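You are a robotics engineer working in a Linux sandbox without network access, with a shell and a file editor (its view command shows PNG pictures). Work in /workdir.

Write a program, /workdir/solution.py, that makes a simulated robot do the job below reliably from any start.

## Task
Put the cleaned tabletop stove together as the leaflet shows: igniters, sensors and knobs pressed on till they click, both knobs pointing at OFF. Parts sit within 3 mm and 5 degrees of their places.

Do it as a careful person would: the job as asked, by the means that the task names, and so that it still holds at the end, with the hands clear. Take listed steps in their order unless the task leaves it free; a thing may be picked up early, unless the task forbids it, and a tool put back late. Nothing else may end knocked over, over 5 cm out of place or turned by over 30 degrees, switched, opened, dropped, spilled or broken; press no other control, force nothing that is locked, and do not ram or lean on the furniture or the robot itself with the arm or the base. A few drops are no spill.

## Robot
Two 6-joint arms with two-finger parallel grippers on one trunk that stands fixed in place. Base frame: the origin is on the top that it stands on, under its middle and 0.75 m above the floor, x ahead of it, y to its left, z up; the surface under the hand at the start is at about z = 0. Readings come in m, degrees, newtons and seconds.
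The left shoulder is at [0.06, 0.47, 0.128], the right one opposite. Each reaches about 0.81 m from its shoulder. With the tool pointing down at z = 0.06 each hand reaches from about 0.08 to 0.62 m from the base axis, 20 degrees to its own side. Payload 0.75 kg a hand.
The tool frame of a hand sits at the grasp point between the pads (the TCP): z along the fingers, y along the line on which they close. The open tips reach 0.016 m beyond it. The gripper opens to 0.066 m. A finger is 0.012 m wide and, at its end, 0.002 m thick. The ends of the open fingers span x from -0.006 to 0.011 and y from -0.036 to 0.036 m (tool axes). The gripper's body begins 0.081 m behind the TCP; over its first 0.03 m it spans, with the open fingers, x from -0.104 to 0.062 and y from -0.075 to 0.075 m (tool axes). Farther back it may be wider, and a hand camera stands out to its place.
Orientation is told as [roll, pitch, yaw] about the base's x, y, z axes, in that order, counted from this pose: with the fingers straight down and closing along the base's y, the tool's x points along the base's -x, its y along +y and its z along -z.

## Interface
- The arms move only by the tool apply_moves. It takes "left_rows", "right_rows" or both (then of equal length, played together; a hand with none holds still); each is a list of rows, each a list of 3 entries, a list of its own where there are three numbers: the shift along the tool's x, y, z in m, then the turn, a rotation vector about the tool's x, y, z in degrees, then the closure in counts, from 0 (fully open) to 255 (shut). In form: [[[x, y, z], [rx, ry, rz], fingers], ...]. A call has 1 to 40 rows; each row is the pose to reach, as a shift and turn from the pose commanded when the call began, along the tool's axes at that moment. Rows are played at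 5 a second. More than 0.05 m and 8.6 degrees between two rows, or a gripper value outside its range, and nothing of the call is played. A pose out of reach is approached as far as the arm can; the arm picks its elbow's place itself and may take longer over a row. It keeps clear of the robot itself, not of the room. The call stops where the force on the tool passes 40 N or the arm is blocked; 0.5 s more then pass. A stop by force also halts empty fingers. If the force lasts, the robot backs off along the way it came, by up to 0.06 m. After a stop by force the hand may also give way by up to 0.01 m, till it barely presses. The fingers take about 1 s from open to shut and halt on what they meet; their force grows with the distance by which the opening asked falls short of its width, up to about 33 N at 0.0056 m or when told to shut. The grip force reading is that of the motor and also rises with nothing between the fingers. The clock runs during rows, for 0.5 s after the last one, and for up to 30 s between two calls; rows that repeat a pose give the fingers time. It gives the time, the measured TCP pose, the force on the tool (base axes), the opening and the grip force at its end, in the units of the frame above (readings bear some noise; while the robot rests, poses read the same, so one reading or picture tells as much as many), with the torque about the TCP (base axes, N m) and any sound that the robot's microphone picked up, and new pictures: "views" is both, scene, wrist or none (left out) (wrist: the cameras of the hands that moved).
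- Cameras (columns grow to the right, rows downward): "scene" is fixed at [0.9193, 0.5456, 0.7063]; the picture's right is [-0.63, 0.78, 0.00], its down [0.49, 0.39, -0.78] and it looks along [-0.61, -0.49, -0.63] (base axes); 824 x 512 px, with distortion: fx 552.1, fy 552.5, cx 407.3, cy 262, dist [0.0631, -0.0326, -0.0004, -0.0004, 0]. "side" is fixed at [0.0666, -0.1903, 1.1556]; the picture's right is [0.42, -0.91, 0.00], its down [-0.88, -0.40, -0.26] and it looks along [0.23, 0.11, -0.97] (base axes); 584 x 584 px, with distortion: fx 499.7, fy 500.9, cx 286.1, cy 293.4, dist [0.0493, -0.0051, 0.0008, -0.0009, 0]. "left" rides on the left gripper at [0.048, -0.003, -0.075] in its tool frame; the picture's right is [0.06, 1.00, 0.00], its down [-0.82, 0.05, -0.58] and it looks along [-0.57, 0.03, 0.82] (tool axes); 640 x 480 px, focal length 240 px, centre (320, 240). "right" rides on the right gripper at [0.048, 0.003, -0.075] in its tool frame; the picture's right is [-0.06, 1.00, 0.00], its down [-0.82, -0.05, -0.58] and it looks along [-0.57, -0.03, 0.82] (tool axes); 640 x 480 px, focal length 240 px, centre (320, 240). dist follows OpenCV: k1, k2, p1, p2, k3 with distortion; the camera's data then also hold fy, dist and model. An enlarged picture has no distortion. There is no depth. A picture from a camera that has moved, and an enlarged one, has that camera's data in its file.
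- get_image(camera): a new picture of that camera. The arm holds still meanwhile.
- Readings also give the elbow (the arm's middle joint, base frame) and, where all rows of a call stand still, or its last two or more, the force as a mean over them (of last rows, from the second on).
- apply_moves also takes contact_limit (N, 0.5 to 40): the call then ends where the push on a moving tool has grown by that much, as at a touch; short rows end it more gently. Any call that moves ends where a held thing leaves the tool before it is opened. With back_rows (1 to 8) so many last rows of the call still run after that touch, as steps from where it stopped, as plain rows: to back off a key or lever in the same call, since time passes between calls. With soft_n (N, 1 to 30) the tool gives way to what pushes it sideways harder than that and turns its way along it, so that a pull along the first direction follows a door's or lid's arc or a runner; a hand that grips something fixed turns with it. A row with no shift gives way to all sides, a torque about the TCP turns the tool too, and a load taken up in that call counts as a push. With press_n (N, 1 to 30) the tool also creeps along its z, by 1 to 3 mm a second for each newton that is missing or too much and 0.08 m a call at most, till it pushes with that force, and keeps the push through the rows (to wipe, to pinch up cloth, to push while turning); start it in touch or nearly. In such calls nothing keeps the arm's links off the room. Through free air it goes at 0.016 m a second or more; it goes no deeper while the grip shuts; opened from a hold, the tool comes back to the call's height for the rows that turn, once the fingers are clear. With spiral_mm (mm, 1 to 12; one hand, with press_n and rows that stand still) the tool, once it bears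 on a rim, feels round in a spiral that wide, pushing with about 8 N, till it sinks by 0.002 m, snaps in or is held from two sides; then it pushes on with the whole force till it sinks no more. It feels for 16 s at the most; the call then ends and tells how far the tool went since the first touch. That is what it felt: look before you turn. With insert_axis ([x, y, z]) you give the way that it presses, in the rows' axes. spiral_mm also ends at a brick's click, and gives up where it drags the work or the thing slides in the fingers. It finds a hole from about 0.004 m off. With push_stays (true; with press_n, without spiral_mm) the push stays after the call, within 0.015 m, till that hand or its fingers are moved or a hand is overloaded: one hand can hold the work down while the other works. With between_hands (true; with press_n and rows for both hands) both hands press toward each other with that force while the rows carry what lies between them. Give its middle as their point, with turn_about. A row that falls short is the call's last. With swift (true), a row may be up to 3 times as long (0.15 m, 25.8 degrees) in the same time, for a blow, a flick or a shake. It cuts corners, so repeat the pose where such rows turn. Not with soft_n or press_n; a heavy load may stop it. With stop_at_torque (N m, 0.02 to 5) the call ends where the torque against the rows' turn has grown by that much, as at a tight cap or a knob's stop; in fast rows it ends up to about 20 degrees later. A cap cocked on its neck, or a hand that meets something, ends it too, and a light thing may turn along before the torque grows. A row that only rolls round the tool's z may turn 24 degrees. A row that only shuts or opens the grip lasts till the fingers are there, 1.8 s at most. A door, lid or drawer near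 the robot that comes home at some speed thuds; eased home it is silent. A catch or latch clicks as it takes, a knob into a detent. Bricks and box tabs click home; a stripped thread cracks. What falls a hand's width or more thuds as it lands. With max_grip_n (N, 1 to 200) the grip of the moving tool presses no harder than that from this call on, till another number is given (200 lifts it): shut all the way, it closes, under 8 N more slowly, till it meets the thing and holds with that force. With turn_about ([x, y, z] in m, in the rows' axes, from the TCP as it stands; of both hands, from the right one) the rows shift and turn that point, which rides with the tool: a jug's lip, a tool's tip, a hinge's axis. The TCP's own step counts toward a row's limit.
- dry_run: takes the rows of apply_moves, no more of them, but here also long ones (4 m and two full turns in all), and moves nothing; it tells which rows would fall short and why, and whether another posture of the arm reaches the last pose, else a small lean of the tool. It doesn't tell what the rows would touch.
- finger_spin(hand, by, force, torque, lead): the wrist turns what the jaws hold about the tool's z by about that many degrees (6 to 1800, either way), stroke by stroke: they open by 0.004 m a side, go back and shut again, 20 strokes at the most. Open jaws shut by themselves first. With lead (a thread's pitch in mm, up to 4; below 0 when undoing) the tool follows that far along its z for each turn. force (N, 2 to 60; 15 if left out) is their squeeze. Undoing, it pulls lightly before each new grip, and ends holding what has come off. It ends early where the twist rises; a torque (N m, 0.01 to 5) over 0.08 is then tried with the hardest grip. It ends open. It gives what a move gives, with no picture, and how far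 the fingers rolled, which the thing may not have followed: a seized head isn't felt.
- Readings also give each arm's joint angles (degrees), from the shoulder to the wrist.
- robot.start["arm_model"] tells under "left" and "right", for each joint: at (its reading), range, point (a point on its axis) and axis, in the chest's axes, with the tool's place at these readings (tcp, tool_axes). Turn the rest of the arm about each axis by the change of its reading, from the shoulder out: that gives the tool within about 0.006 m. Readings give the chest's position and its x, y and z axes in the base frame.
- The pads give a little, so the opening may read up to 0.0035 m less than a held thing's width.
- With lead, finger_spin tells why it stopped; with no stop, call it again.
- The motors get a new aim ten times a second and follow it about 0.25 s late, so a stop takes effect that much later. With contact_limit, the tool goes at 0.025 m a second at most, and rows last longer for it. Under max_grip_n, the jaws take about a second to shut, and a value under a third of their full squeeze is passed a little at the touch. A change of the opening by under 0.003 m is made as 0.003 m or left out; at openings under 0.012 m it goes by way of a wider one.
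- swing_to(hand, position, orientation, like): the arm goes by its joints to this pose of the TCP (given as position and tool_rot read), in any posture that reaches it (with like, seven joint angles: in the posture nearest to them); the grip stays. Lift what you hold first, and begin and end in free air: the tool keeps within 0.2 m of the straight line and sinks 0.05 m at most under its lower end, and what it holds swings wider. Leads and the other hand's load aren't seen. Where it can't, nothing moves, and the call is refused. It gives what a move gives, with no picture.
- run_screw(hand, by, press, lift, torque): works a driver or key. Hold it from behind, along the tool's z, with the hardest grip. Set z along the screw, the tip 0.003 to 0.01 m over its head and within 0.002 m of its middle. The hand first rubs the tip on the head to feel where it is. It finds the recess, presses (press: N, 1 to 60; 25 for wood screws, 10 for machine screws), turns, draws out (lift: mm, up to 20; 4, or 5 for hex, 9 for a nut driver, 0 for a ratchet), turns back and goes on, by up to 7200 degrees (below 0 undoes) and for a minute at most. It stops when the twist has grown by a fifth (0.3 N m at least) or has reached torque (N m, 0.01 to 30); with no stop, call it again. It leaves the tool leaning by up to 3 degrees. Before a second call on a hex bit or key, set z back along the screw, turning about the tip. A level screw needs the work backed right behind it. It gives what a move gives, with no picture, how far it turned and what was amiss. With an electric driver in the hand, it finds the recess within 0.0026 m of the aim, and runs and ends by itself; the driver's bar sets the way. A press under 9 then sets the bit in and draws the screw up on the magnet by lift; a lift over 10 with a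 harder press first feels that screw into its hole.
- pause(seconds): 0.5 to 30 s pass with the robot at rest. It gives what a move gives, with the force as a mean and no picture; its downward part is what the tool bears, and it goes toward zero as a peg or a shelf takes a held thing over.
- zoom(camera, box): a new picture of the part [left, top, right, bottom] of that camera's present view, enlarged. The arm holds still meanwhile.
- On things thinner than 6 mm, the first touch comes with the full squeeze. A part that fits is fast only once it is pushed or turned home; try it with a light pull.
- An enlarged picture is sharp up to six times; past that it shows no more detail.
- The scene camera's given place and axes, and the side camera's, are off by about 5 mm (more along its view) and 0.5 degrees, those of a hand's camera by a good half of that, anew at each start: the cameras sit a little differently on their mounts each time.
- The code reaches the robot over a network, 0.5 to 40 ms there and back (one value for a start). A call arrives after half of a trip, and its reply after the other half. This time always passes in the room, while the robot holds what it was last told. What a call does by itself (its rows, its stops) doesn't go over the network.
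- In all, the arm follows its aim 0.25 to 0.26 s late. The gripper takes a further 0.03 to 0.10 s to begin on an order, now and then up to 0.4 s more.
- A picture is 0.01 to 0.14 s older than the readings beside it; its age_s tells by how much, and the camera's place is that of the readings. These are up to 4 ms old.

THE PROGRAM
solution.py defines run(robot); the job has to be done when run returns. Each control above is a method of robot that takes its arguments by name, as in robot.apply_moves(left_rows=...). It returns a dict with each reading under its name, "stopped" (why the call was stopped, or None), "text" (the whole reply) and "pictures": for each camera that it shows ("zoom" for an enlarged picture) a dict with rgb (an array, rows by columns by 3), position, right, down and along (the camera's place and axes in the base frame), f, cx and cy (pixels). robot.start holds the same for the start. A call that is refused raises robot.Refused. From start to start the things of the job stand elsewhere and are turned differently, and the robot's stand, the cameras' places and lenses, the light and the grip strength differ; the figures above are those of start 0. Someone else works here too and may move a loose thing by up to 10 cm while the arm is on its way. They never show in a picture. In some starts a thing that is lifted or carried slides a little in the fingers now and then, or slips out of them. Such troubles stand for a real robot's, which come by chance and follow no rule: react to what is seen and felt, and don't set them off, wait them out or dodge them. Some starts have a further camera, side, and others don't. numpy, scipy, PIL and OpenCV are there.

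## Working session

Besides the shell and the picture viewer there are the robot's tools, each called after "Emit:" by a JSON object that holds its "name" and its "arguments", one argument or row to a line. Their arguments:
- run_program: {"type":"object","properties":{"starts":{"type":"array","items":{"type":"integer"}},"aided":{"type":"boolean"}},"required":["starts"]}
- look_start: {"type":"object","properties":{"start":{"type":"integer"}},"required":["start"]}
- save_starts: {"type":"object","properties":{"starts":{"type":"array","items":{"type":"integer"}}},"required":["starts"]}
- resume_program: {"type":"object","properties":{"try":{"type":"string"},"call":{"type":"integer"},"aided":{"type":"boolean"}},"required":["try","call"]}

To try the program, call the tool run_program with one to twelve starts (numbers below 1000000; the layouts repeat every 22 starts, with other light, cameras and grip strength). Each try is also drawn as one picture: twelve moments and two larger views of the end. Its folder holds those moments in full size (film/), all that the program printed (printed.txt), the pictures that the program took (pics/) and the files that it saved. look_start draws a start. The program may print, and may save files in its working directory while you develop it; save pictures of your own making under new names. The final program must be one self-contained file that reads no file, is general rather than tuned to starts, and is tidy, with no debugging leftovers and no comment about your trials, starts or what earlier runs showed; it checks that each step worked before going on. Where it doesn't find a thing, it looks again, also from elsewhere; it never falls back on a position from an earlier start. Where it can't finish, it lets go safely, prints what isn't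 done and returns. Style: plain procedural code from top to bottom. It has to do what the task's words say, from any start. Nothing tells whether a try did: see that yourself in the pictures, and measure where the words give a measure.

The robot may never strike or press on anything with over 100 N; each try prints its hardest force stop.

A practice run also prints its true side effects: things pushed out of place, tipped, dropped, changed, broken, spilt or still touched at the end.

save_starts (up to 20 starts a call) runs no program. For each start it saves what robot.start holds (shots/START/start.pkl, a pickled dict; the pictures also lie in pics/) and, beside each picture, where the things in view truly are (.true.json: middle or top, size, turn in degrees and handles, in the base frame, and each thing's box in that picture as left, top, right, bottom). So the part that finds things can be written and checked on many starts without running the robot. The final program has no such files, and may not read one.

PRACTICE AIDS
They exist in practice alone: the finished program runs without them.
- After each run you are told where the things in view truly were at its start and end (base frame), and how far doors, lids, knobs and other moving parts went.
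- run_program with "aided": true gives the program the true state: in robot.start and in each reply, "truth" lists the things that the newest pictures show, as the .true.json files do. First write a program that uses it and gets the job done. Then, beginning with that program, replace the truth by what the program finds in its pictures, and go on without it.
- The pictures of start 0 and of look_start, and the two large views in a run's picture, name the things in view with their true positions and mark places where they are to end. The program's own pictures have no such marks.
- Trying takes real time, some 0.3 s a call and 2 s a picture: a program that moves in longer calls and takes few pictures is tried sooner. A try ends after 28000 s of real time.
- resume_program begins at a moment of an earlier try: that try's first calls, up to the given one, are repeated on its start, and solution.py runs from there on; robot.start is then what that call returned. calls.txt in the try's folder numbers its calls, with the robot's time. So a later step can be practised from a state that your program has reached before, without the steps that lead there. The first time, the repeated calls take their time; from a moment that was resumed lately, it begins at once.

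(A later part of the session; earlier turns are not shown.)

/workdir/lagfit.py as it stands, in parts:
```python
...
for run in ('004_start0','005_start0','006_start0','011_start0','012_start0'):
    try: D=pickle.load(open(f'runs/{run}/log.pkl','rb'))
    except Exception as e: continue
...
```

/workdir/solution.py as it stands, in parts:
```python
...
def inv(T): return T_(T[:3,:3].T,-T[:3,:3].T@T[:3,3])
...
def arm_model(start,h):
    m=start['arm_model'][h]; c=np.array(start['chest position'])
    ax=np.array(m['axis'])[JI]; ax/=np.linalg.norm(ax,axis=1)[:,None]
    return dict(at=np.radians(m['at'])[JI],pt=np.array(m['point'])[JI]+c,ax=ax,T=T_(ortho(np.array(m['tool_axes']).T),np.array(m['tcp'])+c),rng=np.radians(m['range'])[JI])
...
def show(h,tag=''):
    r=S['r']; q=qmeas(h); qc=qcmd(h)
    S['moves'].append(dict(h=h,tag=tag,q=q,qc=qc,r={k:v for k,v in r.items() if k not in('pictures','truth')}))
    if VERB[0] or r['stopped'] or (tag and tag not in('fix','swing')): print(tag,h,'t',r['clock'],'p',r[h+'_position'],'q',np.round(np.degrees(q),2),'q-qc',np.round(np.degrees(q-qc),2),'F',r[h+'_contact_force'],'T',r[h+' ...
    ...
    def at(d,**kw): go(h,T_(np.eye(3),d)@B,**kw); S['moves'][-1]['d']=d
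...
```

```bash
mkdir -p /workdir/src && cd /workdir && cat > src/a_head.py <<'EOF'
"""Puts the tabletop stove together, in the order of its leaflet.

Each arm first calibrates itself and its hand camera on the bare stove. The parts are then found on the
table and fitted one by one: looked at, gripped, measured in the hand, lowered or pressed home, and checked.
Lengths are in metres and angles in radians; a pose is a 4 x 4 matrix in the base frame.
"""
import itertools

import cv2
import numpy as np
from scipy.ndimage import gaussian_filter1d
from scipy.spatial.transform import Rotation

MM = 0.001
DEG = np.pi / 180
UP = np.array([0.0, 0.0, 1.0])


class Trouble(Exception):
    """A step did not work out."""


# ---------------------------------------------------------------- poses

def pose_of(position=(0, 0, 0), turn=(0, 0, 0)):
    pose = np.eye(4)
    pose[:3, :3] = cv2.Rodrigues(np.array(turn, float))[0]
    pose[:3, 3] = position
    return pose


def spin(angle):
    return pose_of(turn=(0, 0, angle))


def raised(pose, height):
    return pose_of(height * UP) @ pose


def inverse(pose):
    return np.linalg.inv(pose)


def moved(pose, points):
    return np.asarray(points) @ pose[:3, :3].T + pose[:3, 3]


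def turn_of(pose):
    return Rotation.from_matrix(pose[:3, :3]).as_rotvec()


def yaw_of(pose):
    return np.arctan2(pose[1, 0], pose[0, 0])


def tilt_of(pose):
    return np.arccos(np.clip(pose[2, 2], -1, 1))


def wrapped(angle, period=2 * np.pi):
    return (angle + period / 2) % period - period / 2


def heading(angle):
    return np.array([np.cos(angle), np.sin(angle), 0.0])


def unit(vectors):
    return vectors / (np.linalg.norm(vectors, axis=-1, keepdims=True) + 1e-12)


def hand_pose(position, yaw=0.0, pitch=0.0, roll=0.0):
    """A pose of the hand, with the angles counted from fingers straight down."""
    return pose_of(position) @ spin(yaw) @ pose_of(turn=(0, pitch, 0)) @ pose_of(turn=(roll, 0, 0)) @ FINGERS_DOWN


def best_fit(residuals, spread, start=None, rounds=4):
    """The parameters that make the residuals small, given their prior spread around zero; outliers count little."""
    spread = np.asarray(spread, float)
    x = np.zeros(len(spread)) if start is None else start / spread
    for _ in range(rounds):
        error = residuals(x * spread)
        slope = np.array([(residuals((x + step) * spread) - error) / 1e-3 for step in 1e-3 * np.eye(len(x))]).T
        for _ in range(3):
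            weighted = slope.T / (1 + error ** 2)
            step = -np.linalg.solve(weighted @ slope + np.eye(len(x)), weighted @ error + x)
            x, error = x + step, error + slope @ step
    return x * spread


EOF
cat > src/b_arm.py <<'EOF'
# ---------------------------------------------------------------- the arms

FINGERS_DOWN = np.diag([-1.0, 1.0, -1.0, 1.0])
UPPER_ARM = np.array([0.0595, 0.0, 0.3])
FOREARM = 0.3
WRIST_TO_TCP = 0.1997
TCP_TO_TIPS = pose_of((4 * MM, 0, 16.5 * MM))  # A hand's pose is that of the point between its fingers' ends.
FULL_GAP = 0.0659
STIFFNESS = np.array([200.0, 240.0, 230.0, 80.0, 150.0, 40.0])  # N m per radian, shoulder to wrist


def new_arm(robot, name):
    side = 1 if name == "left" else -1
    picture = robot.start["pictures"][name]
    arm = dict(robot=robot, name=name, side=side, shoulder=np.array([0.06, 0.47 * side, 0.128]),
               offsets=np.zeros(6), closure=0, load=None)
    take_readings(arm, robot.start)
    arm["told_mount"] = arm["mount"] = inverse(tcp_pose(arm, arm["joints"])) @ camera_pose(picture)
    arm.update(aim=arm["joints"], aim_known=False, pull=np.zeros(6))
    return arm


def tcp_pose(arm, q):
    upper = pose_of(arm["shoulder"]) @ spin(q[0]) @ pose_of(turn=(0, q[1], 0))
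    wrist = upper @ pose_of(UPPER_ARM, (0, q[2], 0)) @ pose_of(FOREARM * UP, (0, 0, q[3]))
    return wrist @ pose_of(turn=(0, q[4], 0)) @ pose_of(WRIST_TO_TCP * UP, (0, 0, q[5]))


def tcp_joints(arm, tcp):
    wrist = tcp[:3, 3] - WRIST_TO_TCP * tcp[:3, 2] - arm["shoulder"]
    upper, kink = np.linalg.norm(UPPER_ARM), np.arctan2(UPPER_ARM[0], UPPER_ARM[2])
    bend = np.arccos(np.clip((wrist @ wrist - upper ** 2 - FOREARM ** 2) / (2 * upper * FOREARM), -1, 1))
    waist = np.arctan2(wrist[1], wrist[0])
    lean = np.arctan2(np.hypot(*wrist[:2]), wrist[2]) - np.arctan2(FOREARM * np.sin(bend), upper + FOREARM * np.cos(bend))
    rest = (spin(waist) @ pose_of(turn=(0, lean + bend, 0))).T @ tcp
    return np.array([waist, lean - kink, bend + kink, np.arctan2(rest[1, 2], rest[0, 2]),
                     np.arccos(np.clip(rest[2, 2], -1, 1)), np.arctan2(rest[2, 1], -rest[2, 0])])


def hand_at(arm, q=None):
    """Where the hand truly is at these joint readings."""
    return tcp_pose(arm, (arm["joints"] if q is None else q) + arm["offsets"]) @ TCP_TO_TIPS


def joints_for(arm, hand):
    return tcp_joints(arm, hand @ inverse(TCP_TO_TIPS)) - arm["offsets"]


def wrist_of(hand):
    return moved(hand, -TCP_TO_TIPS[:3, 3] - WRIST_TO_TCP * UP)


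def reachable(arm, hand):
    """Whether the joints allow this pose, with the wrist ahead of the trunk and the fingers off the arm's foot."""
    q = joints_for(arm, hand) / DEG
    wrist = wrist_of(hand)
    return bool(-95 < q[1] < 64 and 36 < q[2] < 165 and abs(q[3]) < 80 and 22 < q[4] < 120 and abs(q[5]) < 168
                and wrist[0] + 0.235 * arm["side"] * wrist[1] > 0.18)


def take_readings(arm, reply):
    name = arm["name"]
    roll, pitch, yaw = np.array(reply[name + "_tool_rot"]) * DEG
    arm["joints"] = tcp_joints(arm, hand_pose(reply[name + "_position"], yaw, pitch, roll))
    arm["gap"] = reply[name + "_finger_gap"]
    arm["force"] = np.array(reply[name + "_contact_force"])
    arm["reply"] = reply


def joint_lag(arm, q):
    """How far the joints rest from their aim under their own weight, and by how much friction widens that."""
    out = np.hypot(*(wrist_of(hand_at(arm, q)) - arm["shoulder"])[:2])
    sag = np.array([0, 2.8 * out - 0.3, 0.55, 0, 0, 0])
    friction = np.array([0.14, max(1.9 * out - 0.25, 0.15), 0.45, 0.2, 0.22, 0.2])
    return sag * DEG, friction * DEG


def play(arm, aims, **options):
    """Sends the joints through these aims, one a row, and raises Trouble if the arm is stopped or falls short."""
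    poses = [tcp_pose(arm, arm["aim"])]
    for before, aim in zip([arm["aim"]] + aims, aims):
        step = inverse(poses[-1]) @ tcp_pose(arm, aim)
        count = 1 + int(max(np.linalg.norm(step[:3, 3]) / 0.042, np.linalg.norm(turn_of(step)) / (7.5 * DEG)))
        poses += [tcp_pose(arm, before + (aim - before) * (k + 1) / count) for k in range(count)]
        arm["pull"] = np.where(np.abs(aim - before) > 1e-5, np.sign(aim - before), arm["pull"])
    for first in range(0, len(poses) - 1, 40):
        steps = [inverse(poses[first]) @ pose for pose in poses[first + 1:first + 41]]
        rows = [[step[:3, 3].tolist(), (turn_of(step) / DEG).tolist(), arm["closure"]] for step in steps]
        reply = arm["robot"].apply_moves(**{arm["name"] + "_rows": rows}, views="none", **options)
        take_readings(arm, reply)
        if reply["stopped"] or "out of reach" in reply["text"]:
            arm.update(aim=arm["joints"], aim_known=False)
            raise Trouble(reply["stopped"] or "the arm fell short")
    arm["aim"] = aims[-1]


def follow(arm, hands, rest=1):
    """Moves the hand along these poses, aiming past them by the lag to expect."""
    aims, last = [], arm["joints"]
    for hand in hands:
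        q = joints_for(arm, hand)
        sag, friction = joint_lag(arm, q)
        aims.append(q - sag + friction * np.tanh((q - last) / (0.1 * DEG)))
        last = q
    play(arm, aims + aims[-1:] * rest)


def swing(arm, hand):
    """Moves through free air to a pose given outright, after which the arm's aim is known exactly."""
    q = joints_for(arm, hand)
    aim = q - joint_lag(arm, q)[0]
    tcp = tcp_pose(arm, aim)
    angles = Rotation.from_matrix((tcp @ FINGERS_DOWN)[:3, :3]).as_euler("xyz", degrees=True)
    like = np.insert(aim / DEG * [-arm["side"], 1, 1, -arm["side"], 1, -arm["side"]], 2, 0)
    reply = arm["robot"].swing_to(hand=arm["name"], position=tcp[:3, 3].tolist(), orientation=angles.tolist(),
                                  like=like.tolist())
    take_readings(arm, reply)
    arm.update(aim=arm["joints"] if reply["stopped"] else aim, aim_known=not reply["stopped"])
    if reply["stopped"]:
        raise Trouble(reply["stopped"])


def polar(arm, hand):
    """The wrist's distance and bearing from the shoulder, the hand's height, and its angles from that bearing."""
    wrist = wrist_of(hand) - arm["shoulder"]
    bearing = np.arctan2(wrist[1], wrist[0])
    roll, pitch, yaw = Rotation.from_matrix((hand @ FINGERS_DOWN)[:3, :3]).as_euler("xyz")
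    return np.array([np.hypot(*wrist[:2]), bearing, hand[2, 3], wrapped(yaw - bearing), pitch, roll])


def from_polar(arm, place):
    out, bearing, height, yaw, pitch, roll = place
    hand = hand_pose((0, 0, 0), bearing + yaw, pitch, roll)
    hand[:3, 3] = arm["shoulder"] + out * heading(bearing) - wrist_of(hand)
    hand[2, 3] = height
    return hand


def arc(arm, start, end, pace=0.03):
    """Poses from start to end, round the shoulder, about a pace apart."""
    a, b = polar(arm, start), polar(arm, end)
    count = 1 + int(np.linalg.norm((b - a) * [1, 0.45, 1, 0.28, 0.28, 0.28]) / pace)
    return [from_polar(arm, a + (b - a) * (k + 1) / count) for k in range(count)]


EOF
cat > src/c_vision.py <<'EOF'
# ---------------------------------------------------------------- pictures and outlines

WHOLE = (0, 0, 640, 480)
FOCAL = 240.3
BRIGHTER, DARKER, WARMER, LESS_RED = (0.33, 0.33, 0.33), (-0.33, -0.33, -0.33), (0.8, 0.5, -0.7), (-1, 0.3, 0.9)


def rings(*profile, at=(0, 0), count=72):
    """Points on level circles, each given as (radius, height) in mm."""
    angles = np.arange(count) * 2 * np.pi / count
    return MM * np.vstack([np.c_[at[0] + r * np.cos(angles), at[1] + r * np.sin(angles), np.full(count, z)]
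                           for r, z in profile])


def block(xs, ys, zs):
    """The corners of a box, given in mm."""
    return MM * np.array(list(itertools.product(xs, ys, zs)), float)


def finger(sign, gap):
    """The corners of one finger in the hand's frame."""
    corners = np.vstack([block((-5.2, 5.2), (0, 1.4), (0,)), block((-30, 24), (5.5, 29), (-68,))])
    return (corners + [0, gap / 2, 0]) * [1, sign, 1]


def camera_pose(picture):
    pose = pose_of(picture["position"])
    pose[:3, :3] = Rotation.from_matrix(np.array([picture["right"], picture["down"], picture["along"]]).T).as_matrix()
    return pose


def look(arm, box=WHOLE):
    """A picture of the hand's camera, with where that camera truly is and what the fingers hide in it."""
    robot, name = arm["robot"], arm["name"]
    reply = robot.get_image(camera=name) if box == WHOLE else robot.zoom(camera=name, box=list(box))
    picture = next(iter(reply["pictures"].values()))
    view = dict(arm=arm, image=picture["rgb"].astype(np.float32), f=picture["f"], gap=arm["gap"],
                centre=np.array([picture["cx"], picture["cy"]]),
                joints=tcp_joints(arm, camera_pose(picture) @ inverse(arm["told_mount"])))
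    place_view(view)
    return view


def place_view(view):
    view["hand"] = hand_at(view["arm"], view["joints"])
    view["camera"] = view["hand"] @ inverse(TCP_TO_TIPS) @ view["arm"]["mount"]
    view["hidden"] = covered(view, [moved(view["hand"], finger(sign, view["gap"])) for sign in (-1, 1)], 3)


def project(view, points, camera=None):
    camera = view["camera"] if camera is None else camera
    local = (points - camera[:3, 3]) @ camera[:3, :3]
    return view["centre"] + view["f"] * local[..., :2] / np.maximum(local[..., 2:], 1e-3)


def covered(view, solids, margin):
    """The pixels that convex solids cover, widened by a margin in pixels of the whole picture."""
    mask = np.zeros(view["image"].shape[:2], np.uint8)
    for solid in solids:
        hull = cv2.convexHull(np.clip(project(view, solid), -9999, 9999).astype(np.int32))
        cv2.fillConvexPoly(mask, hull, 1)
        cv2.polylines(mask, [hull], True, 1, 1 + int(2 * margin * view["f"] / FOCAL))
    return mask > 0


def in_sight(view, pixels):
    rows, columns = view["hidden"].shape
    inside = (pixels > 3).all(-1) & (pixels < [columns - 3, rows - 3]).all(-1)
    spots = np.where(inside[..., None], pixels, 0).astype(int)
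    return inside & ~view["hidden"][spots[..., 1], spots[..., 0]]


def outline(view, solid, pose, spacing=4):
    """Points along the visible outline of a convex solid, in its own frame, their pixels and the outward normals."""
    rays = moved(pose, solid) - view["camera"][:3, 3]
    flat = rays[:, :2] / np.maximum(-rays[:, 2:], 5 * MM)
    corners = solid[cv2.convexHull(flat.astype(np.float32), returnPoints=False)[:, 0]]
    corners = np.vstack([corners, corners[:1]])
    along = np.r_[0, np.cumsum(np.linalg.norm(np.diff(corners, axis=0), axis=1))]
    count = np.clip(along[-1] * view["f"] / np.linalg.norm(rays.mean(0)) / spacing, 16, 300)
    steps = (np.arange(int(count)) + 0.5) * along[-1] / int(count)
    points, ahead = (np.stack([np.interp(s, along, c) for c in corners.T], 1) for s in (steps, steps + 1e-5))
    pixels = project(view, moved(pose, points))
    normals = unit(project(view, moved(pose, ahead)) - pixels)[:, ::-1] * [-1, 1]
    seen = in_sight(view, pixels)
    return points[seen], pixels[seen], normals[seen]


def sample(image, pixels):
    pixels = (pixels - 0.5).astype(np.float32)
    return cv2.remap(image, pixels[..., 0], pixels[..., 1], cv2.INTER_LINEAR, borderMode=cv2.BORDER_REPLICATE)


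def find_edges(view, pixels, normals, reach, change):
    """How far along each normal the nearest strong edge lies, and whether there is one.

    change weighs the colours by how they grow outward across the edge; with None, any change counts.
    """
    steps = np.arange(-reach - 3, reach + 3.01, 0.5)
    lines = pixels[:, None] + steps[:, None] * normals[:, None]
    across = (normals[:, ::-1] * [1, -1])[:, None]
    colours = sum(sample(view["image"], lines + k * across) for k in (-1, 0, 1)) / 3
    slope = 2 * gaussian_filter1d(colours, 2, axis=1, order=1)[:, 6:-6]
    strength = np.linalg.norm(slope, axis=2) / np.sqrt(3) if change is None else slope @ np.array(change)
    steps = steps[6:-6]
    best = np.argmax(strength * np.exp(-0.5 * (steps / reach) ** 2), axis=1)
    inner = np.clip(best, 1, len(steps) - 2)
    a, b, c = (strength[np.arange(len(best)), inner + k] for k in (-1, 0, 1))
    shift = steps[inner] + 0.25 * np.clip((a - c) / np.minimum(a - 2 * b + c, -1e-6), -2, 2)
    return shift, (best == inner) & (b > 2.5)


def match_edges(view, shape, pose, reach):
    """For a shape, a list of (solid, change): its outline points, the edges found for them, the normals,
    and how many points were in sight."""
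    found, total = [(np.zeros((0, 3)), np.zeros((0, 2)), np.zeros((0, 2)))], 0
    for solid, change in shape:
        points, pixels, normals = outline(view, solid, pose)
        if len(points):
            size = np.ptp(project(view, moved(pose, solid)), axis=0).max()
            shift, ok = find_edges(view, pixels, normals, max(min(reach, size / 3), 2), change)
            found.append((points[ok], (pixels + shift[:, None] * normals)[ok], normals[ok]))
            total += len(points)
    return tuple(np.concatenate(column) for column in zip(*found)) + (total,)


def misfit(view, match, pose, camera=None):
    return ((project(view, moved(pose, match[0]), camera) - match[1]) * match[2]).sum(1)


def fit_shape(view, shape, guess, spread, reaches=(8, 5, 3, 2), start=None):
    """Fits a shape's outlines to a picture; spread tells how far it may shift and turn along its own axes.

    Returns the pose and the share of the outline that then lies on an edge.
    """
    x = np.zeros(6) if start is None else start
    for reach in reaches:
        match = match_edges(view, shape, guess @ pose_of(x[:3], x[3:]), reach)
        x = best_fit(lambda y: misfit(view, match, guess @ pose_of(y[:3], y[3:])) / (reach / 4), spread, x, 2)
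    pose = guess @ pose_of(x[:3], x[3:])
    return pose, (np.abs(misfit(view, match, pose)) < 1).sum() / max(match[3], 30)


def top_view(view, corner, size, height, grain):
    """The picture laid on a level plane, with x down the rows and y along them, and where it shows that plane."""
    x, y = (corner[k] + grain * np.arange(int(size[k] / grain)) for k in (0, 1))
    pixels = project(view, np.stack(np.broadcast_arrays(x[:, None], y[None, :], height), -1))
    return sample(view["image"], pixels), in_sight(view, pixels)


def edge_field(image, seen, floor=2.0):
    """The edges of a picture as complex numbers of twice their angle, near one in size where they are clear."""
    smooth = cv2.GaussianBlur(image, (0, 0), 1.0)
    slope = (cv2.Sobel(smooth, -1, 0, 1) + 1j * cv2.Sobel(smooth, -1, 1, 0)) / 8
    return (slope ** 2).mean(2) / ((np.abs(slope) ** 2).mean(2) + floor ** 2) * seen


def circle_score(field, radius):
    """For each pixel, how much of a circle of this radius round it runs along edges."""
    steps = np.arange(-int(radius) - 3, int(radius) + 4)
    offset = steps[:, None] + 1j * steps[None, :]
    weight = np.exp(-0.5 * (np.abs(offset) - radius) ** 2)
    kernel = weight / weight.sum() * np.exp(2j * np.angle(offset))
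    return sum(cv2.filter2D(part(field).astype(np.float32), -1, part(kernel).astype(np.float32),
                            borderType=cv2.BORDER_CONSTANT) for part in (np.real, np.imag))


EOF
cat > src/d_stove.py <<'EOF'
# ---------------------------------------------------------------- the stove

# The stove's frame lies on its top, midway between the burners, with x from the knobs to the burners.
STOVE_TOP = 57.7 * MM
BURNER_Y = 92.0
VALVE_X = -118.0
PIN = (-25.8, 28.1)
PLATE_TOP = 4.8


def stove_shape():
    corners = block((-143.2, 83.8), (-181, 181), (-46, -4))
    ball = unit(np.array(list(itertools.product((-1, -0.4, 0, 0.4, 1), repeat=3))))
    shape = [((corners[:, None] + 4 * MM * ball).reshape(-1, 3), DARKER)]
    for y in (BURNER_Y, -BURNER_Y):
        shape += [(rings((45.85, 0), (45.85, 3.8), (44.85, PLATE_TOP), at=(0, y)), WARMER),
                  (rings((6.8, PLATE_TOP), at=(PIN[0], y - PIN[1])), LESS_RED),
                  (rings((6.8, PLATE_TOP), at=(PIN[0], y + PIN[1])), DARKER),
                  (rings((11.6, 21.5), at=(0, y)), BRIGHTER),
                  (rings((8, 0), (8, 6.8), (7, 7.8), at=(VALVE_X, y)), WARMER)]
    return shape


STOVE_SHAPE = stove_shape()


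def stove_guesses(view):
    """Likely poses of the bare stove in a picture: two dark plates on a bright top, the burners' distance apart."""
    corner, grain = np.array([0.15, -0.5]), 3 * MM
    image, seen = top_view(view, corner, (0.55, 0.9), STOVE_TOP + PLATE_TOP * MM, grain)
    warmth = (image @ np.array(WARMER, np.float32)) * seen
    steps = np.arange(-24, 25)
    distance = np.hypot(steps[:, None], steps[None, :]) * grain
    inner, outer = (cv2.filter2D(warmth, -1, zone / zone.sum()) for zone in
                    (distance < 0.04, (distance > 0.05) & (distance < 0.066)))
    score = cv2.GaussianBlur((outer - inner) * (1 + circle_score(edge_field(image, seen), 0.046 / grain)), (0, 0), 1)
    peaks = np.argwhere((score == cv2.dilate(score, np.ones((15, 15)))) & (score > 0) & seen)
    peaks = sorted(peaks, key=lambda peak: -score[tuple(peak)])[:8]
    guesses = []
    for a, b in itertools.permutations(peaks, 2):
        across = (a - b) * grain
        if abs(np.hypot(*across) - 2 * BURNER_Y * MM) < 0.03 and across[1] > abs(across[0]):
            guesses.append(pose_of((*(corner + (a + b) / 2 * grain), STOVE_TOP), (0, 0, np.arctan2(-across[0], across[1]))))
    return guesses[:4]


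def locate_stove(view, guesses):
    """The pose of the stove as this picture shows it, however the camera is tilted, and how well it fits."""
    leans = [(0, 0), (3, 0), (-3, 0), (0, 3), (0, -3)]
    fits = [fit_shape(view, STOVE_SHAPE, guess, [0.02] * 3 + [0.08] * 3, (16, 12, 8, 5, 3, 2),
                      np.array([0, 0, 0, a * DEG, b * DEG, 0])) for guess in guesses for a, b in leans]
    return max(fits, key=lambda fit: fit[1], default=(None, 0))


def viewing_pose(arm, target, distance, roll=0.0, lean=0.0, sideways=0.0):
    """A pose that shows the target above the fingertips, leaning outward by as much as the reach calls for."""
    towards = np.asarray(target) - arm["shoulder"]
    bearing = np.arctan2(towards[1], towards[0])
    for extra in sorted(np.arange(-40, 61, 4) * DEG, key=abs):
        hand = hand_pose(target, bearing, -lean - extra, sideways) @ spin(-roll)
        hand = hand @ pose_of((0.15 * distance - 0.044, 0, 0.0915 - distance))
        if reachable(arm, hand):
            return hand
    raise Trouble("no place to look from")


EOF
cat > src/dev.py <<'EOF'


# ================= development harness =================
import pickle as _pickle, time as _time
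LOG=dict(views=[],moves=[],notes=[]); TAG=['']
_look=look; _take=take_readings
def _armstate(arm): return {k:(v.copy() if hasattr(v,'copy') else v) for k,v in arm.items() if k not in('robot','reply','load')}
def look(arm,box=WHOLE):
    import inspect
    v=_look(arm,box)
    ok,jpg=cv2.imencode('.png',v['image'].astype(np.uint8))
    LOG['views'].append(dict(tag=TAG[0],caller=inspect.stack()[1].function,png=jpg,arm=_armstate(arm),box=box,nmove=len(LOG['moves']),truth=_TR[0],**{k:v[k] for k in('f','gap','centre','joints')}))
    v['id']=len(LOG['views'])-1
    return v
def take_readings(arm,reply):
    _take(arm,reply)
    LOG['moves'].append(dict(tag=TAG[0],name=arm['name'],joints=arm['joints'],aim=arm.get('aim'),known=arm.get('aim_known'),offsets=arm['offsets'],reply={k:v for k,v in reply.items() if k not in('pictures','truth','text','arm_model')}))
_TR=[None]
class _Spy:
    def __init__(s,r): s._r=r; s.start=r.start; s.Refused=r.Refused
    def __getattr__(s,n):
        f=getattr(s._r,n)
        def g(**kw):
            r=f(**kw)
            if r.get('truth'): _TR[0]=r['truth']
            return r
        return g
_run=run
def run(robot):
    np.set_printoptions(precision=4,suppress=True,linewidth=200)
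    LOG['truth0']=robot.start.get('truth')
    try: _run(_Spy(robot))
    finally: _pickle.dump(LOG,open('log.pkl','wb'))
EOF
cat > src/exp1.py <<'EOF'
ZOOM2=(160,0,480,240)
def run(robot):
    arms=[new_arm(robot,n) for n in('left','right')]
    for arm in arms: swing(arm,hand_pose((.26,.5*arm['side'],.22)))
    for arm in arms:
        s=arm['side']
        TAG[0]='first'
        follow(arm,arc(arm,hand_at(arm),viewing_pose(arm,(.41,-.09,STOVE_TOP),.30,40*DEG*s,25*DEG)),2)
        v=look(arm); look(arm,ZOOM2)
        stove,sc=locate_stove(v,stove_guesses(v)); print(arm['name'],sc,stove[:3,3],turn_of(stove)/DEG)
        TAG[0]='cal'
        for (x,y),d,roll,lean,side in (((-.05,0),.25,120,10,0),((-.05,.06),.19,60,5,20),((0,0),.24,0,30,0),((-.05,.09),.17,0,0,-20),((-.05,.06),.2,-70,10,-15),((-.08,0),.24,-130,10,10)):
            follow(arm,arc(arm,hand_at(arm),viewing_pose(arm,moved(stove,(x,y*s,0)),d,roll*DEG*s,lean*DEG,side*DEG*s)),2)
            look(arm); look(arm,ZOOM2)
        TAG[0]='survey'
        for x,y in ((.2,-.08+.1*s),(.2,.22*s-.05),(.22,.4*s-.05),(.36,.55*s-.05),(.38,.38*s-.05),(.5,.35*s-.05)):
            follow(arm,arc(arm,hand_at(arm),viewing_pose(arm,(x,y,0),.33,0,0)),2)
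            look(arm)
        follow(arm,arc(arm,hand_at(arm),hand_pose((.26,.5*s,.22))))
EOF
cat > mk.sh <<'EOF'
#!/bin/bash
# usage: mk.sh files... ; builds solution.py with the harness
cd /workdir/src; cat "$@" dev.py > ../solution.py; python3 -m py_compile ../solution.py
EOF
chmod +x mk.sh; ./mk.sh a_head.py b_arm.py c_vision.py d_stove.py exp1.py
cat > off.py <<'EOF'
"""offline helpers: loads the sources and logs"""
import pickle,sys,glob,os,numpy as np,cv2,mont
np.set_printoptions(precision=4,suppress=True,linewidth=200)
for _f in sorted(glob.glob('/workdir/src/[a-z]_*.py')): exec(compile(open(_f).read(),_f,'exec'))
def load(run):
    d=run if os.path.isdir(run) else f'/workdir/runs/{run}'
    return pickle.load(open(d+'/log.pkl','rb'))
def mkview(l,arm=None):
    v=dict(l); v['arm']=arm if arm is not None else dict(l['arm']); v['image']=cv2.imdecode(l['png'],1).astype(np.float32); place_view(v); return v
def draw(v,shapes=(),gam=1.,txt=None,hid=False):
    im=(255*(v['image'][:,:,::-1]/255)**gam).astype(np.uint8).copy()
    if hid:
        c,_=cv2.findContours(v['hidden'].astype(np.uint8),cv2.RETR_LIST,cv2.CHAIN_APPROX_NONE); cv2.drawContours(im,c,-1,(0,255,255),1)
    for k,(shape,pose) in enumerate(shapes):
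        for sol in shape:
            P,px,n=outline(v,sol[0],pose,5)
            for p in px: cv2.circle(im,tuple(((p-.5)*16).astype(int)),12,[(0,255,0),(255,0,255),(255,255,0),(0,0,255)][k%4],-1,cv2.LINE_AA,4)
    if txt: cv2.putText(im,txt,(4,20),0,.6,(0,255,0),2)
    return im
EOF
python3 - <<'EOF'
from off import *
st=pickle.load(open('shots/0/start.pkl','rb'))
class R: start=st
for n in('left','right'):
    a=new_arm(R,n); print(a['joints']/DEG,st[n+'_joint angles'],a['mount'],sep='\n'); print(tcp_pose(a,a['joints'])[:3,3],st[n+'_position'])
    s=a['side']; stove=pose_of((.43,-.11,.058))
    hs=[viewing_pose(a,(.41,-.09,STOVE_TOP),.30,40*DEG*s,25*DEG)]
    for (x,y),d,roll,lean,side in (((-.05,0),.25,120,10,0),((-.05,.06),.19,60,5,20),((0,0),.24,0,30,0),((-.05,.09),.17,0,0,-20),((-.05,.06),.2,-70,10,-15),((-.08,0),.24,-130,10,10)):
        hs.append(viewing_pose(a,moved(stove,(x,y*s,0)),d,roll*DEG*s,lean*DEG,side*DEG*s))
    for x,y in ((.2,-.08+.1*s),(.2,.22*s-.05),(.22,.4*s-.05),(.36,.55*s-.05),(.38,.38*s-.05),(.5,.35*s-.05)): hs.append(viewing_pose(a,(x,y,0),.33,0,0))
    for h0,h in zip(hs,hs[1:]): print(h[:3,3],(joints_for(a,h)/DEG).round(),all(reachable(a,p) for p in arc(a,h0,h)))
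    v=dict(arm=a,image=st['pictures'][n]['rgb'].astype(np.float32),f=240.3,gap=.0659,centre=np.array([320,240.]),joints=a['joints']); place_view(v)
    P,px,nn=outline(v,STOVE_SHAPE[1][0],pose_of((.429,-.059,.058))); print('outward',((px-px.mean(0))*nn).sum(1).mean())
EOF
```

```text
[-52.8825  21.662   58.4286   0.0287 100.7692 -52.5743]
[52.9, 21.7, 0.0, 58.4, 0.0, 100.8, 52.5]
[[ 0.0603 -0.8161 -0.5748  0.048 ]
 [ 0.9982  0.0488  0.0354 -0.0026]
 [-0.0009 -0.5759  0.8175 -0.0749]
 [ 0.      0.      0.      1.    ]]
[0.3368 0.1044 0.2368] [0.3368, 0.1044, 0.2368]
[ 0.3548 -0.0527  0.2037] [ -60.   36.   41.   -0.   81. -119.] True
[ 0.351  -0.0432  0.1532] [-68.  41.  43.  23.  84. -73.] True
[ 0.3938 -0.0532  0.1906] [-57.  34.  48.  -0.  67.  -0.] True
[ 0.4011 -0.0032  0.134 ] [-46.  41.  47. -23.  81.  15.] True
[ 0.378  -0.0173  0.1624] [-51.  36.  49. -17.  79.  81.] True
[ 0.2951 -0.0713  0.1907] [-72.  34.  49.  13.  78. 119.] True
[0.1984 0.0253 0.2385] [-73.  25.  50.   0. 105.   0.] True
[0.1977 0.175  0.2385] [-65.  -6.  91.   0.  94.   0.] True
[0.2156 0.3533 0.2385] [-37. -30. 113.   0.  97.  -0.] True
[0.3545 0.4995 0.2385] [  6. -11.  97.   0.  94.  -0.] True
[0.375  0.3322 0.2385] [-24.  -2.  87.   0.  95.  -0.] True
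[0.4949 0.302  0.2385] [-21.  25.  49.   0. 106.   0.] True
outward 30.654235007783537
[40.3222  5.9113 80.8216 -0.0078 94.189  40.118 ]
[40.3, 6.0, 0.0, 80.8, 0.0, 94.2, 40.1]
[[-0.0592 -0.816  -0.5751  0.0463]
 [ 0.9982 -0.0488 -0.0335  0.0034]
 [-0.0007 -0.576   0.8174 -0.0746]
 [ 0.      0.      0.      1.    ]]
[ 0.3546 -0.22    0.2377] [0.3546, -0.22, 0.2377]
[ 0.3638 -0.1367  0.2135] [ 47.  10.  77.   0.  83. 119.] True
[ 0.365  -0.1551  0.1555] [ 55.  15.  83. -21.  82.  76.] True
[ 0.3817 -0.1569  0.1906] [ 44.  -2. 102.   0.  50.  -0.] True
[ 0.4115 -0.2086  0.1318] [ 27.  20.  81.  20.  84. -16.] True
[ 0.3802 -0.1908  0.1654] [ 33.   8.  91.  17.  75. -85.] True
[ 0.3062 -0.1136  0.2001] [  62.    8.   84.  -12.   81. -118.] True
[ 0.1976 -0.185   0.2385] [64. -7. 93.  0. 94. -0.] True
[ 0.1968 -0.2745  0.2385] [ 55. -22. 107.   0.  95.   0.] True
[ 0.2145 -0.4507  0.2385] [  7. -38. 117.   0. 100.  -0.] True
[ 0.355  -0.5978  0.2385] [-23.  -6.  92.   0.  94.  -0.] True
[ 0.3745 -0.4307  0.2385] [ 7. -7. 93.  0. 94. -0.] True
[ 0.4946 -0.4009  0.2385] [  9.  18.  60.   0. 102.   0.] True
outward 26.607511552647043
```

```bash
cd /workdir && ls && cat src/a_head.py src/b_arm.py
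```

```text
__pycache__
ba.py
ba1.py
ba2.py
blob.py
c0.py
cal.py
cal2.py
exp.py
fing.py
lagfit.py
lib0.py
lib1.py
lib2.py
lm.py
mk.sh
mont.py
off.py
pics
runs
shots
solution.py
src
start0
tmp
tri.py
"""Puts the tabletop stove together, in the order of its leaflet.

Each arm first calibrates itself and its hand camera on the bare stove. The parts are then found on the
table and fitted one by one: looked at, gripped, measured in the hand, lowered or pressed home, and checked.
Lengths are in metres and angles in radians; a pose is a 4 x 4 matrix in the base frame.
"""
import itertools

import cv2
import numpy as np
from scipy.ndimage import gaussian_filter1d
from scipy.spatial.transform import Rotation

MM = 0.001
DEG = np.pi / 180
UP = np.array([0.0, 0.0, 1.0])


class Trouble(Exception):
    """A step did not work out."""


# ---------------------------------------------------------------- poses

def pose_of(position=(0, 0, 0), turn=(0, 0, 0)):
    pose = np.eye(4)
    pose[:3, :3] = cv2.Rodrigues(np.array(turn, float))[0]
    pose[:3, 3] = position
    return pose


def spin(angle):
    return pose_of(turn=(0, 0, angle))


def raised(pose, height):
    return pose_of(height * UP) @ pose


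def inverse(pose):
    return np.linalg.inv(pose)


def moved(pose, points):
    return np.asarray(points) @ pose[:3, :3].T + pose[:3, 3]


def turn_of(pose):
    return Rotation.from_matrix(pose[:3, :3]).as_rotvec()


def yaw_of(pose):
    return np.arctan2(pose[1, 0], pose[0, 0])


def tilt_of(pose):
    return np.arccos(np.clip(pose[2, 2], -1, 1))


def wrapped(angle, period=2 * np.pi):
    return (angle + period / 2) % period - period / 2


def heading(angle):
    return np.array([np.cos(angle), np.sin(angle), 0.0])


def unit(vectors):
    return vectors / (np.linalg.norm(vectors, axis=-1, keepdims=True) + 1e-12)


def hand_pose(position, yaw=0.0, pitch=0.0, roll=0.0):
    """A pose of the hand, with the angles counted from fingers straight down."""
    return pose_of(position) @ spin(yaw) @ pose_of(turn=(0, pitch, 0)) @ pose_of(turn=(roll, 0, 0)) @ FINGERS_DOWN


def best_fit(residuals, spread, start=None, rounds=4):
    """The parameters that make the residuals small, given their prior spread around zero; outliers count little."""
    spread = np.asarray(spread, float)
    x = np.zeros(len(spread)) if start is None else start / spread
    for _ in range(rounds):
        error = residuals(x * spread)
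        slope = np.array([(residuals((x + step) * spread) - error) / 1e-3 for step in 1e-3 * np.eye(len(x))]).T
        for _ in range(3):
            weighted = slope.T / (1 + error ** 2)
            step = -np.linalg.solve(weighted @ slope + np.eye(len(x)), weighted @ error + x)
            x, error = x + step, error + slope @ step
    return x * spread


# ---------------------------------------------------------------- the arms

FINGERS_DOWN = np.diag([-1.0, 1.0, -1.0, 1.0])
UPPER_ARM = np.array([0.0595, 0.0, 0.3])
FOREARM = 0.3
WRIST_TO_TCP = 0.1997
TCP_TO_TIPS = pose_of((4 * MM, 0, 16.5 * MM))  # A hand's pose is that of the point between its fingers' ends.
FULL_GAP = 0.0659
STIFFNESS = np.array([200.0, 240.0, 230.0, 80.0, 150.0, 40.0])  # N m per radian, shoulder to wrist


def new_arm(robot, name):
    side = 1 if name == "left" else -1
    picture = robot.start["pictures"][name]
    arm = dict(robot=robot, name=name, side=side, shoulder=np.array([0.06, 0.47 * side, 0.128]),
               offsets=np.zeros(6), closure=0, load=None)
    take_readings(arm, robot.start)
    arm["told_mount"] = arm["mount"] = inverse(tcp_pose(arm, arm["joints"])) @ camera_pose(picture)
    arm.update(aim=arm["joints"], aim_known=False, pull=np.zeros(6))
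    return arm


def tcp_pose(arm, q):
    upper = pose_of(arm["shoulder"]) @ spin(q[0]) @ pose_of(turn=(0, q[1], 0))
    wrist = upper @ pose_of(UPPER_ARM, (0, q[2], 0)) @ pose_of(FOREARM * UP, (0, 0, q[3]))
    return wrist @ pose_of(turn=(0, q[4], 0)) @ pose_of(WRIST_TO_TCP * UP, (0, 0, q[5]))


def tcp_joints(arm, tcp):
    wrist = tcp[:3, 3] - WRIST_TO_TCP * tcp[:3, 2] - arm["shoulder"]
    upper, kink = np.linalg.norm(UPPER_ARM), np.arctan2(UPPER_ARM[0], UPPER_ARM[2])
    bend = np.arccos(np.clip((wrist @ wrist - upper ** 2 - FOREARM ** 2) / (2 * upper * FOREARM), -1, 1))
    waist = np.arctan2(wrist[1], wrist[0])
    lean = np.arctan2(np.hypot(*wrist[:2]), wrist[2]) - np.arctan2(FOREARM * np.sin(bend), upper + FOREARM * np.cos(bend))
    rest = (spin(waist) @ pose_of(turn=(0, lean + bend, 0))).T @ tcp
    return np.array([waist, lean - kink, bend + kink, np.arctan2(rest[1, 2], rest[0, 2]),
                     np.arccos(np.clip(rest[2, 2], -1, 1)), np.arctan2(rest[2, 1], -rest[2, 0])])


def hand_at(arm, q=None):
    """Where the hand truly is at these joint readings."""
    return tcp_pose(arm, (arm["joints"] if q is None else q) + arm["offsets"]) @ TCP_TO_TIPS


def joints_for(arm, hand):
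    return tcp_joints(arm, hand @ inverse(TCP_TO_TIPS)) - arm["offsets"]


def wrist_of(hand):
    return moved(hand, -TCP_TO_TIPS[:3, 3] - WRIST_TO_TCP * UP)


def reachable(arm, hand):
    """Whether the joints allow this pose, with the wrist ahead of the trunk and the fingers off the arm's foot."""
    q = joints_for(arm, hand) / DEG
    wrist = wrist_of(hand)
    return bool(-95 < q[1] < 64 and 36 < q[2] < 165 and abs(q[3]) < 80 and 22 < q[4] < 120 and abs(q[5]) < 168
                and wrist[0] + 0.235 * arm["side"] * wrist[1] > 0.18)


def take_readings(arm, reply):
    name = arm["name"]
    roll, pitch, yaw = np.array(reply[name + "_tool_rot"]) * DEG
    arm["joints"] = tcp_joints(arm, hand_pose(reply[name + "_position"], yaw, pitch, roll))
    arm["gap"] = reply[name + "_finger_gap"]
    arm["force"] = np.array(reply[name + "_contact_force"])
    arm["reply"] = reply


def joint_lag(arm, q):
    """How far the joints rest from their aim under their own weight, and by how much friction widens that."""
    out = np.hypot(*(wrist_of(hand_at(arm, q)) - arm["shoulder"])[:2])
    sag = np.array([0, 2.8 * out - 0.3, 0.55, 0, 0, 0])
    friction = np.array([0.14, max(1.9 * out - 0.25, 0.15), 0.45, 0.2, 0.22, 0.2])
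    return sag * DEG, friction * DEG


def play(arm, aims, **options):
    """Sends the joints through these aims, one a row, and raises Trouble if the arm is stopped or falls short."""
    poses = [tcp_pose(arm, arm["aim"])]
    for before, aim in zip([arm["aim"]] + aims, aims):
        step = inverse(poses[-1]) @ tcp_pose(arm, aim)
        count = 1 + int(max(np.linalg.norm(step[:3, 3]) / 0.042, np.linalg.norm(turn_of(step)) / (7.5 * DEG)))
        poses += [tcp_pose(arm, before + (aim - before) * (k + 1) / count) for k in range(count)]
        arm["pull"] = np.where(np.abs(aim - before) > 1e-5, np.sign(aim - before), arm["pull"])
    for first in range(0, len(poses) - 1, 40):
        steps = [inverse(poses[first]) @ pose for pose in poses[first + 1:first + 41]]
        rows = [[step[:3, 3].tolist(), (turn_of(step) / DEG).tolist(), arm["closure"]] for step in steps]
        reply = arm["robot"].apply_moves(**{arm["name"] + "_rows": rows}, views="none", **options)
        take_readings(arm, reply)
        if reply["stopped"] or "out of reach" in reply["text"]:
            arm.update(aim=arm["joints"], aim_known=False)
            raise Trouble(reply["stopped"] or "the arm fell short")
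    arm["aim"] = aims[-1]


def follow(arm, hands, rest=1):
    """Moves the hand along these poses, aiming past them by the lag to expect."""
    aims, last = [], arm["joints"]
    for hand in hands:
        q = joints_for(arm, hand)
        sag, friction = joint_lag(arm, q)
        aims.append(q - sag + friction * np.tanh((q - last) / (0.1 * DEG)))
        last = q
    play(arm, aims + aims[-1:] * rest)


def swing(arm, hand):
    """Moves through free air to a pose given outright, after which the arm's aim is known exactly."""
    q = joints_for(arm, hand)
    aim = q - joint_lag(arm, q)[0]
    tcp = tcp_pose(arm, aim)
    angles = Rotation.from_matrix((tcp @ FINGERS_DOWN)[:3, :3]).as_euler("xyz", degrees=True)
    like = np.insert(aim / DEG * [-arm["side"], 1, 1, -arm["side"], 1, -arm["side"]], 2, 0)
    reply = arm["robot"].swing_to(hand=arm["name"], position=tcp[:3, 3].tolist(), orientation=angles.tolist(),
                                  like=like.tolist())
    take_readings(arm, reply)
    arm.update(aim=arm["joints"] if reply["stopped"] else aim, aim_known=not reply["stopped"])
    if reply["stopped"]:
        raise Trouble(reply["stopped"])


def polar(arm, hand):
    """The wrist's distance and bearing from the shoulder, the hand's height, and its angles from that bearing."""
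    wrist = wrist_of(hand) - arm["shoulder"]
    bearing = np.arctan2(wrist[1], wrist[0])
    roll, pitch, yaw = Rotation.from_matrix((hand @ FINGERS_DOWN)[:3, :3]).as_euler("xyz")
    return np.array([np.hypot(*wrist[:2]), bearing, hand[2, 3], wrapped(yaw - bearing), pitch, roll])


def from_polar(arm, place):
    out, bearing, height, yaw, pitch, roll = place
    hand = hand_pose((0, 0, 0), bearing + yaw, pitch, roll)
    hand[:3, 3] = arm["shoulder"] + out * heading(bearing) - wrist_of(hand)
    hand[2, 3] = height
    return hand


def arc(arm, start, end, pace=0.03):
    """Poses from start to end, round the shoulder, about a pace apart."""
    a, b = polar(arm, start), polar(arm, end)
    count = 1 + int(np.linalg.norm((b - a) * [1, 0.45, 1, 0.28, 0.28, 0.28]) / pace)
    return [from_polar(arm, a + (b - a) * (k + 1) / count) for k in range(count)]
```

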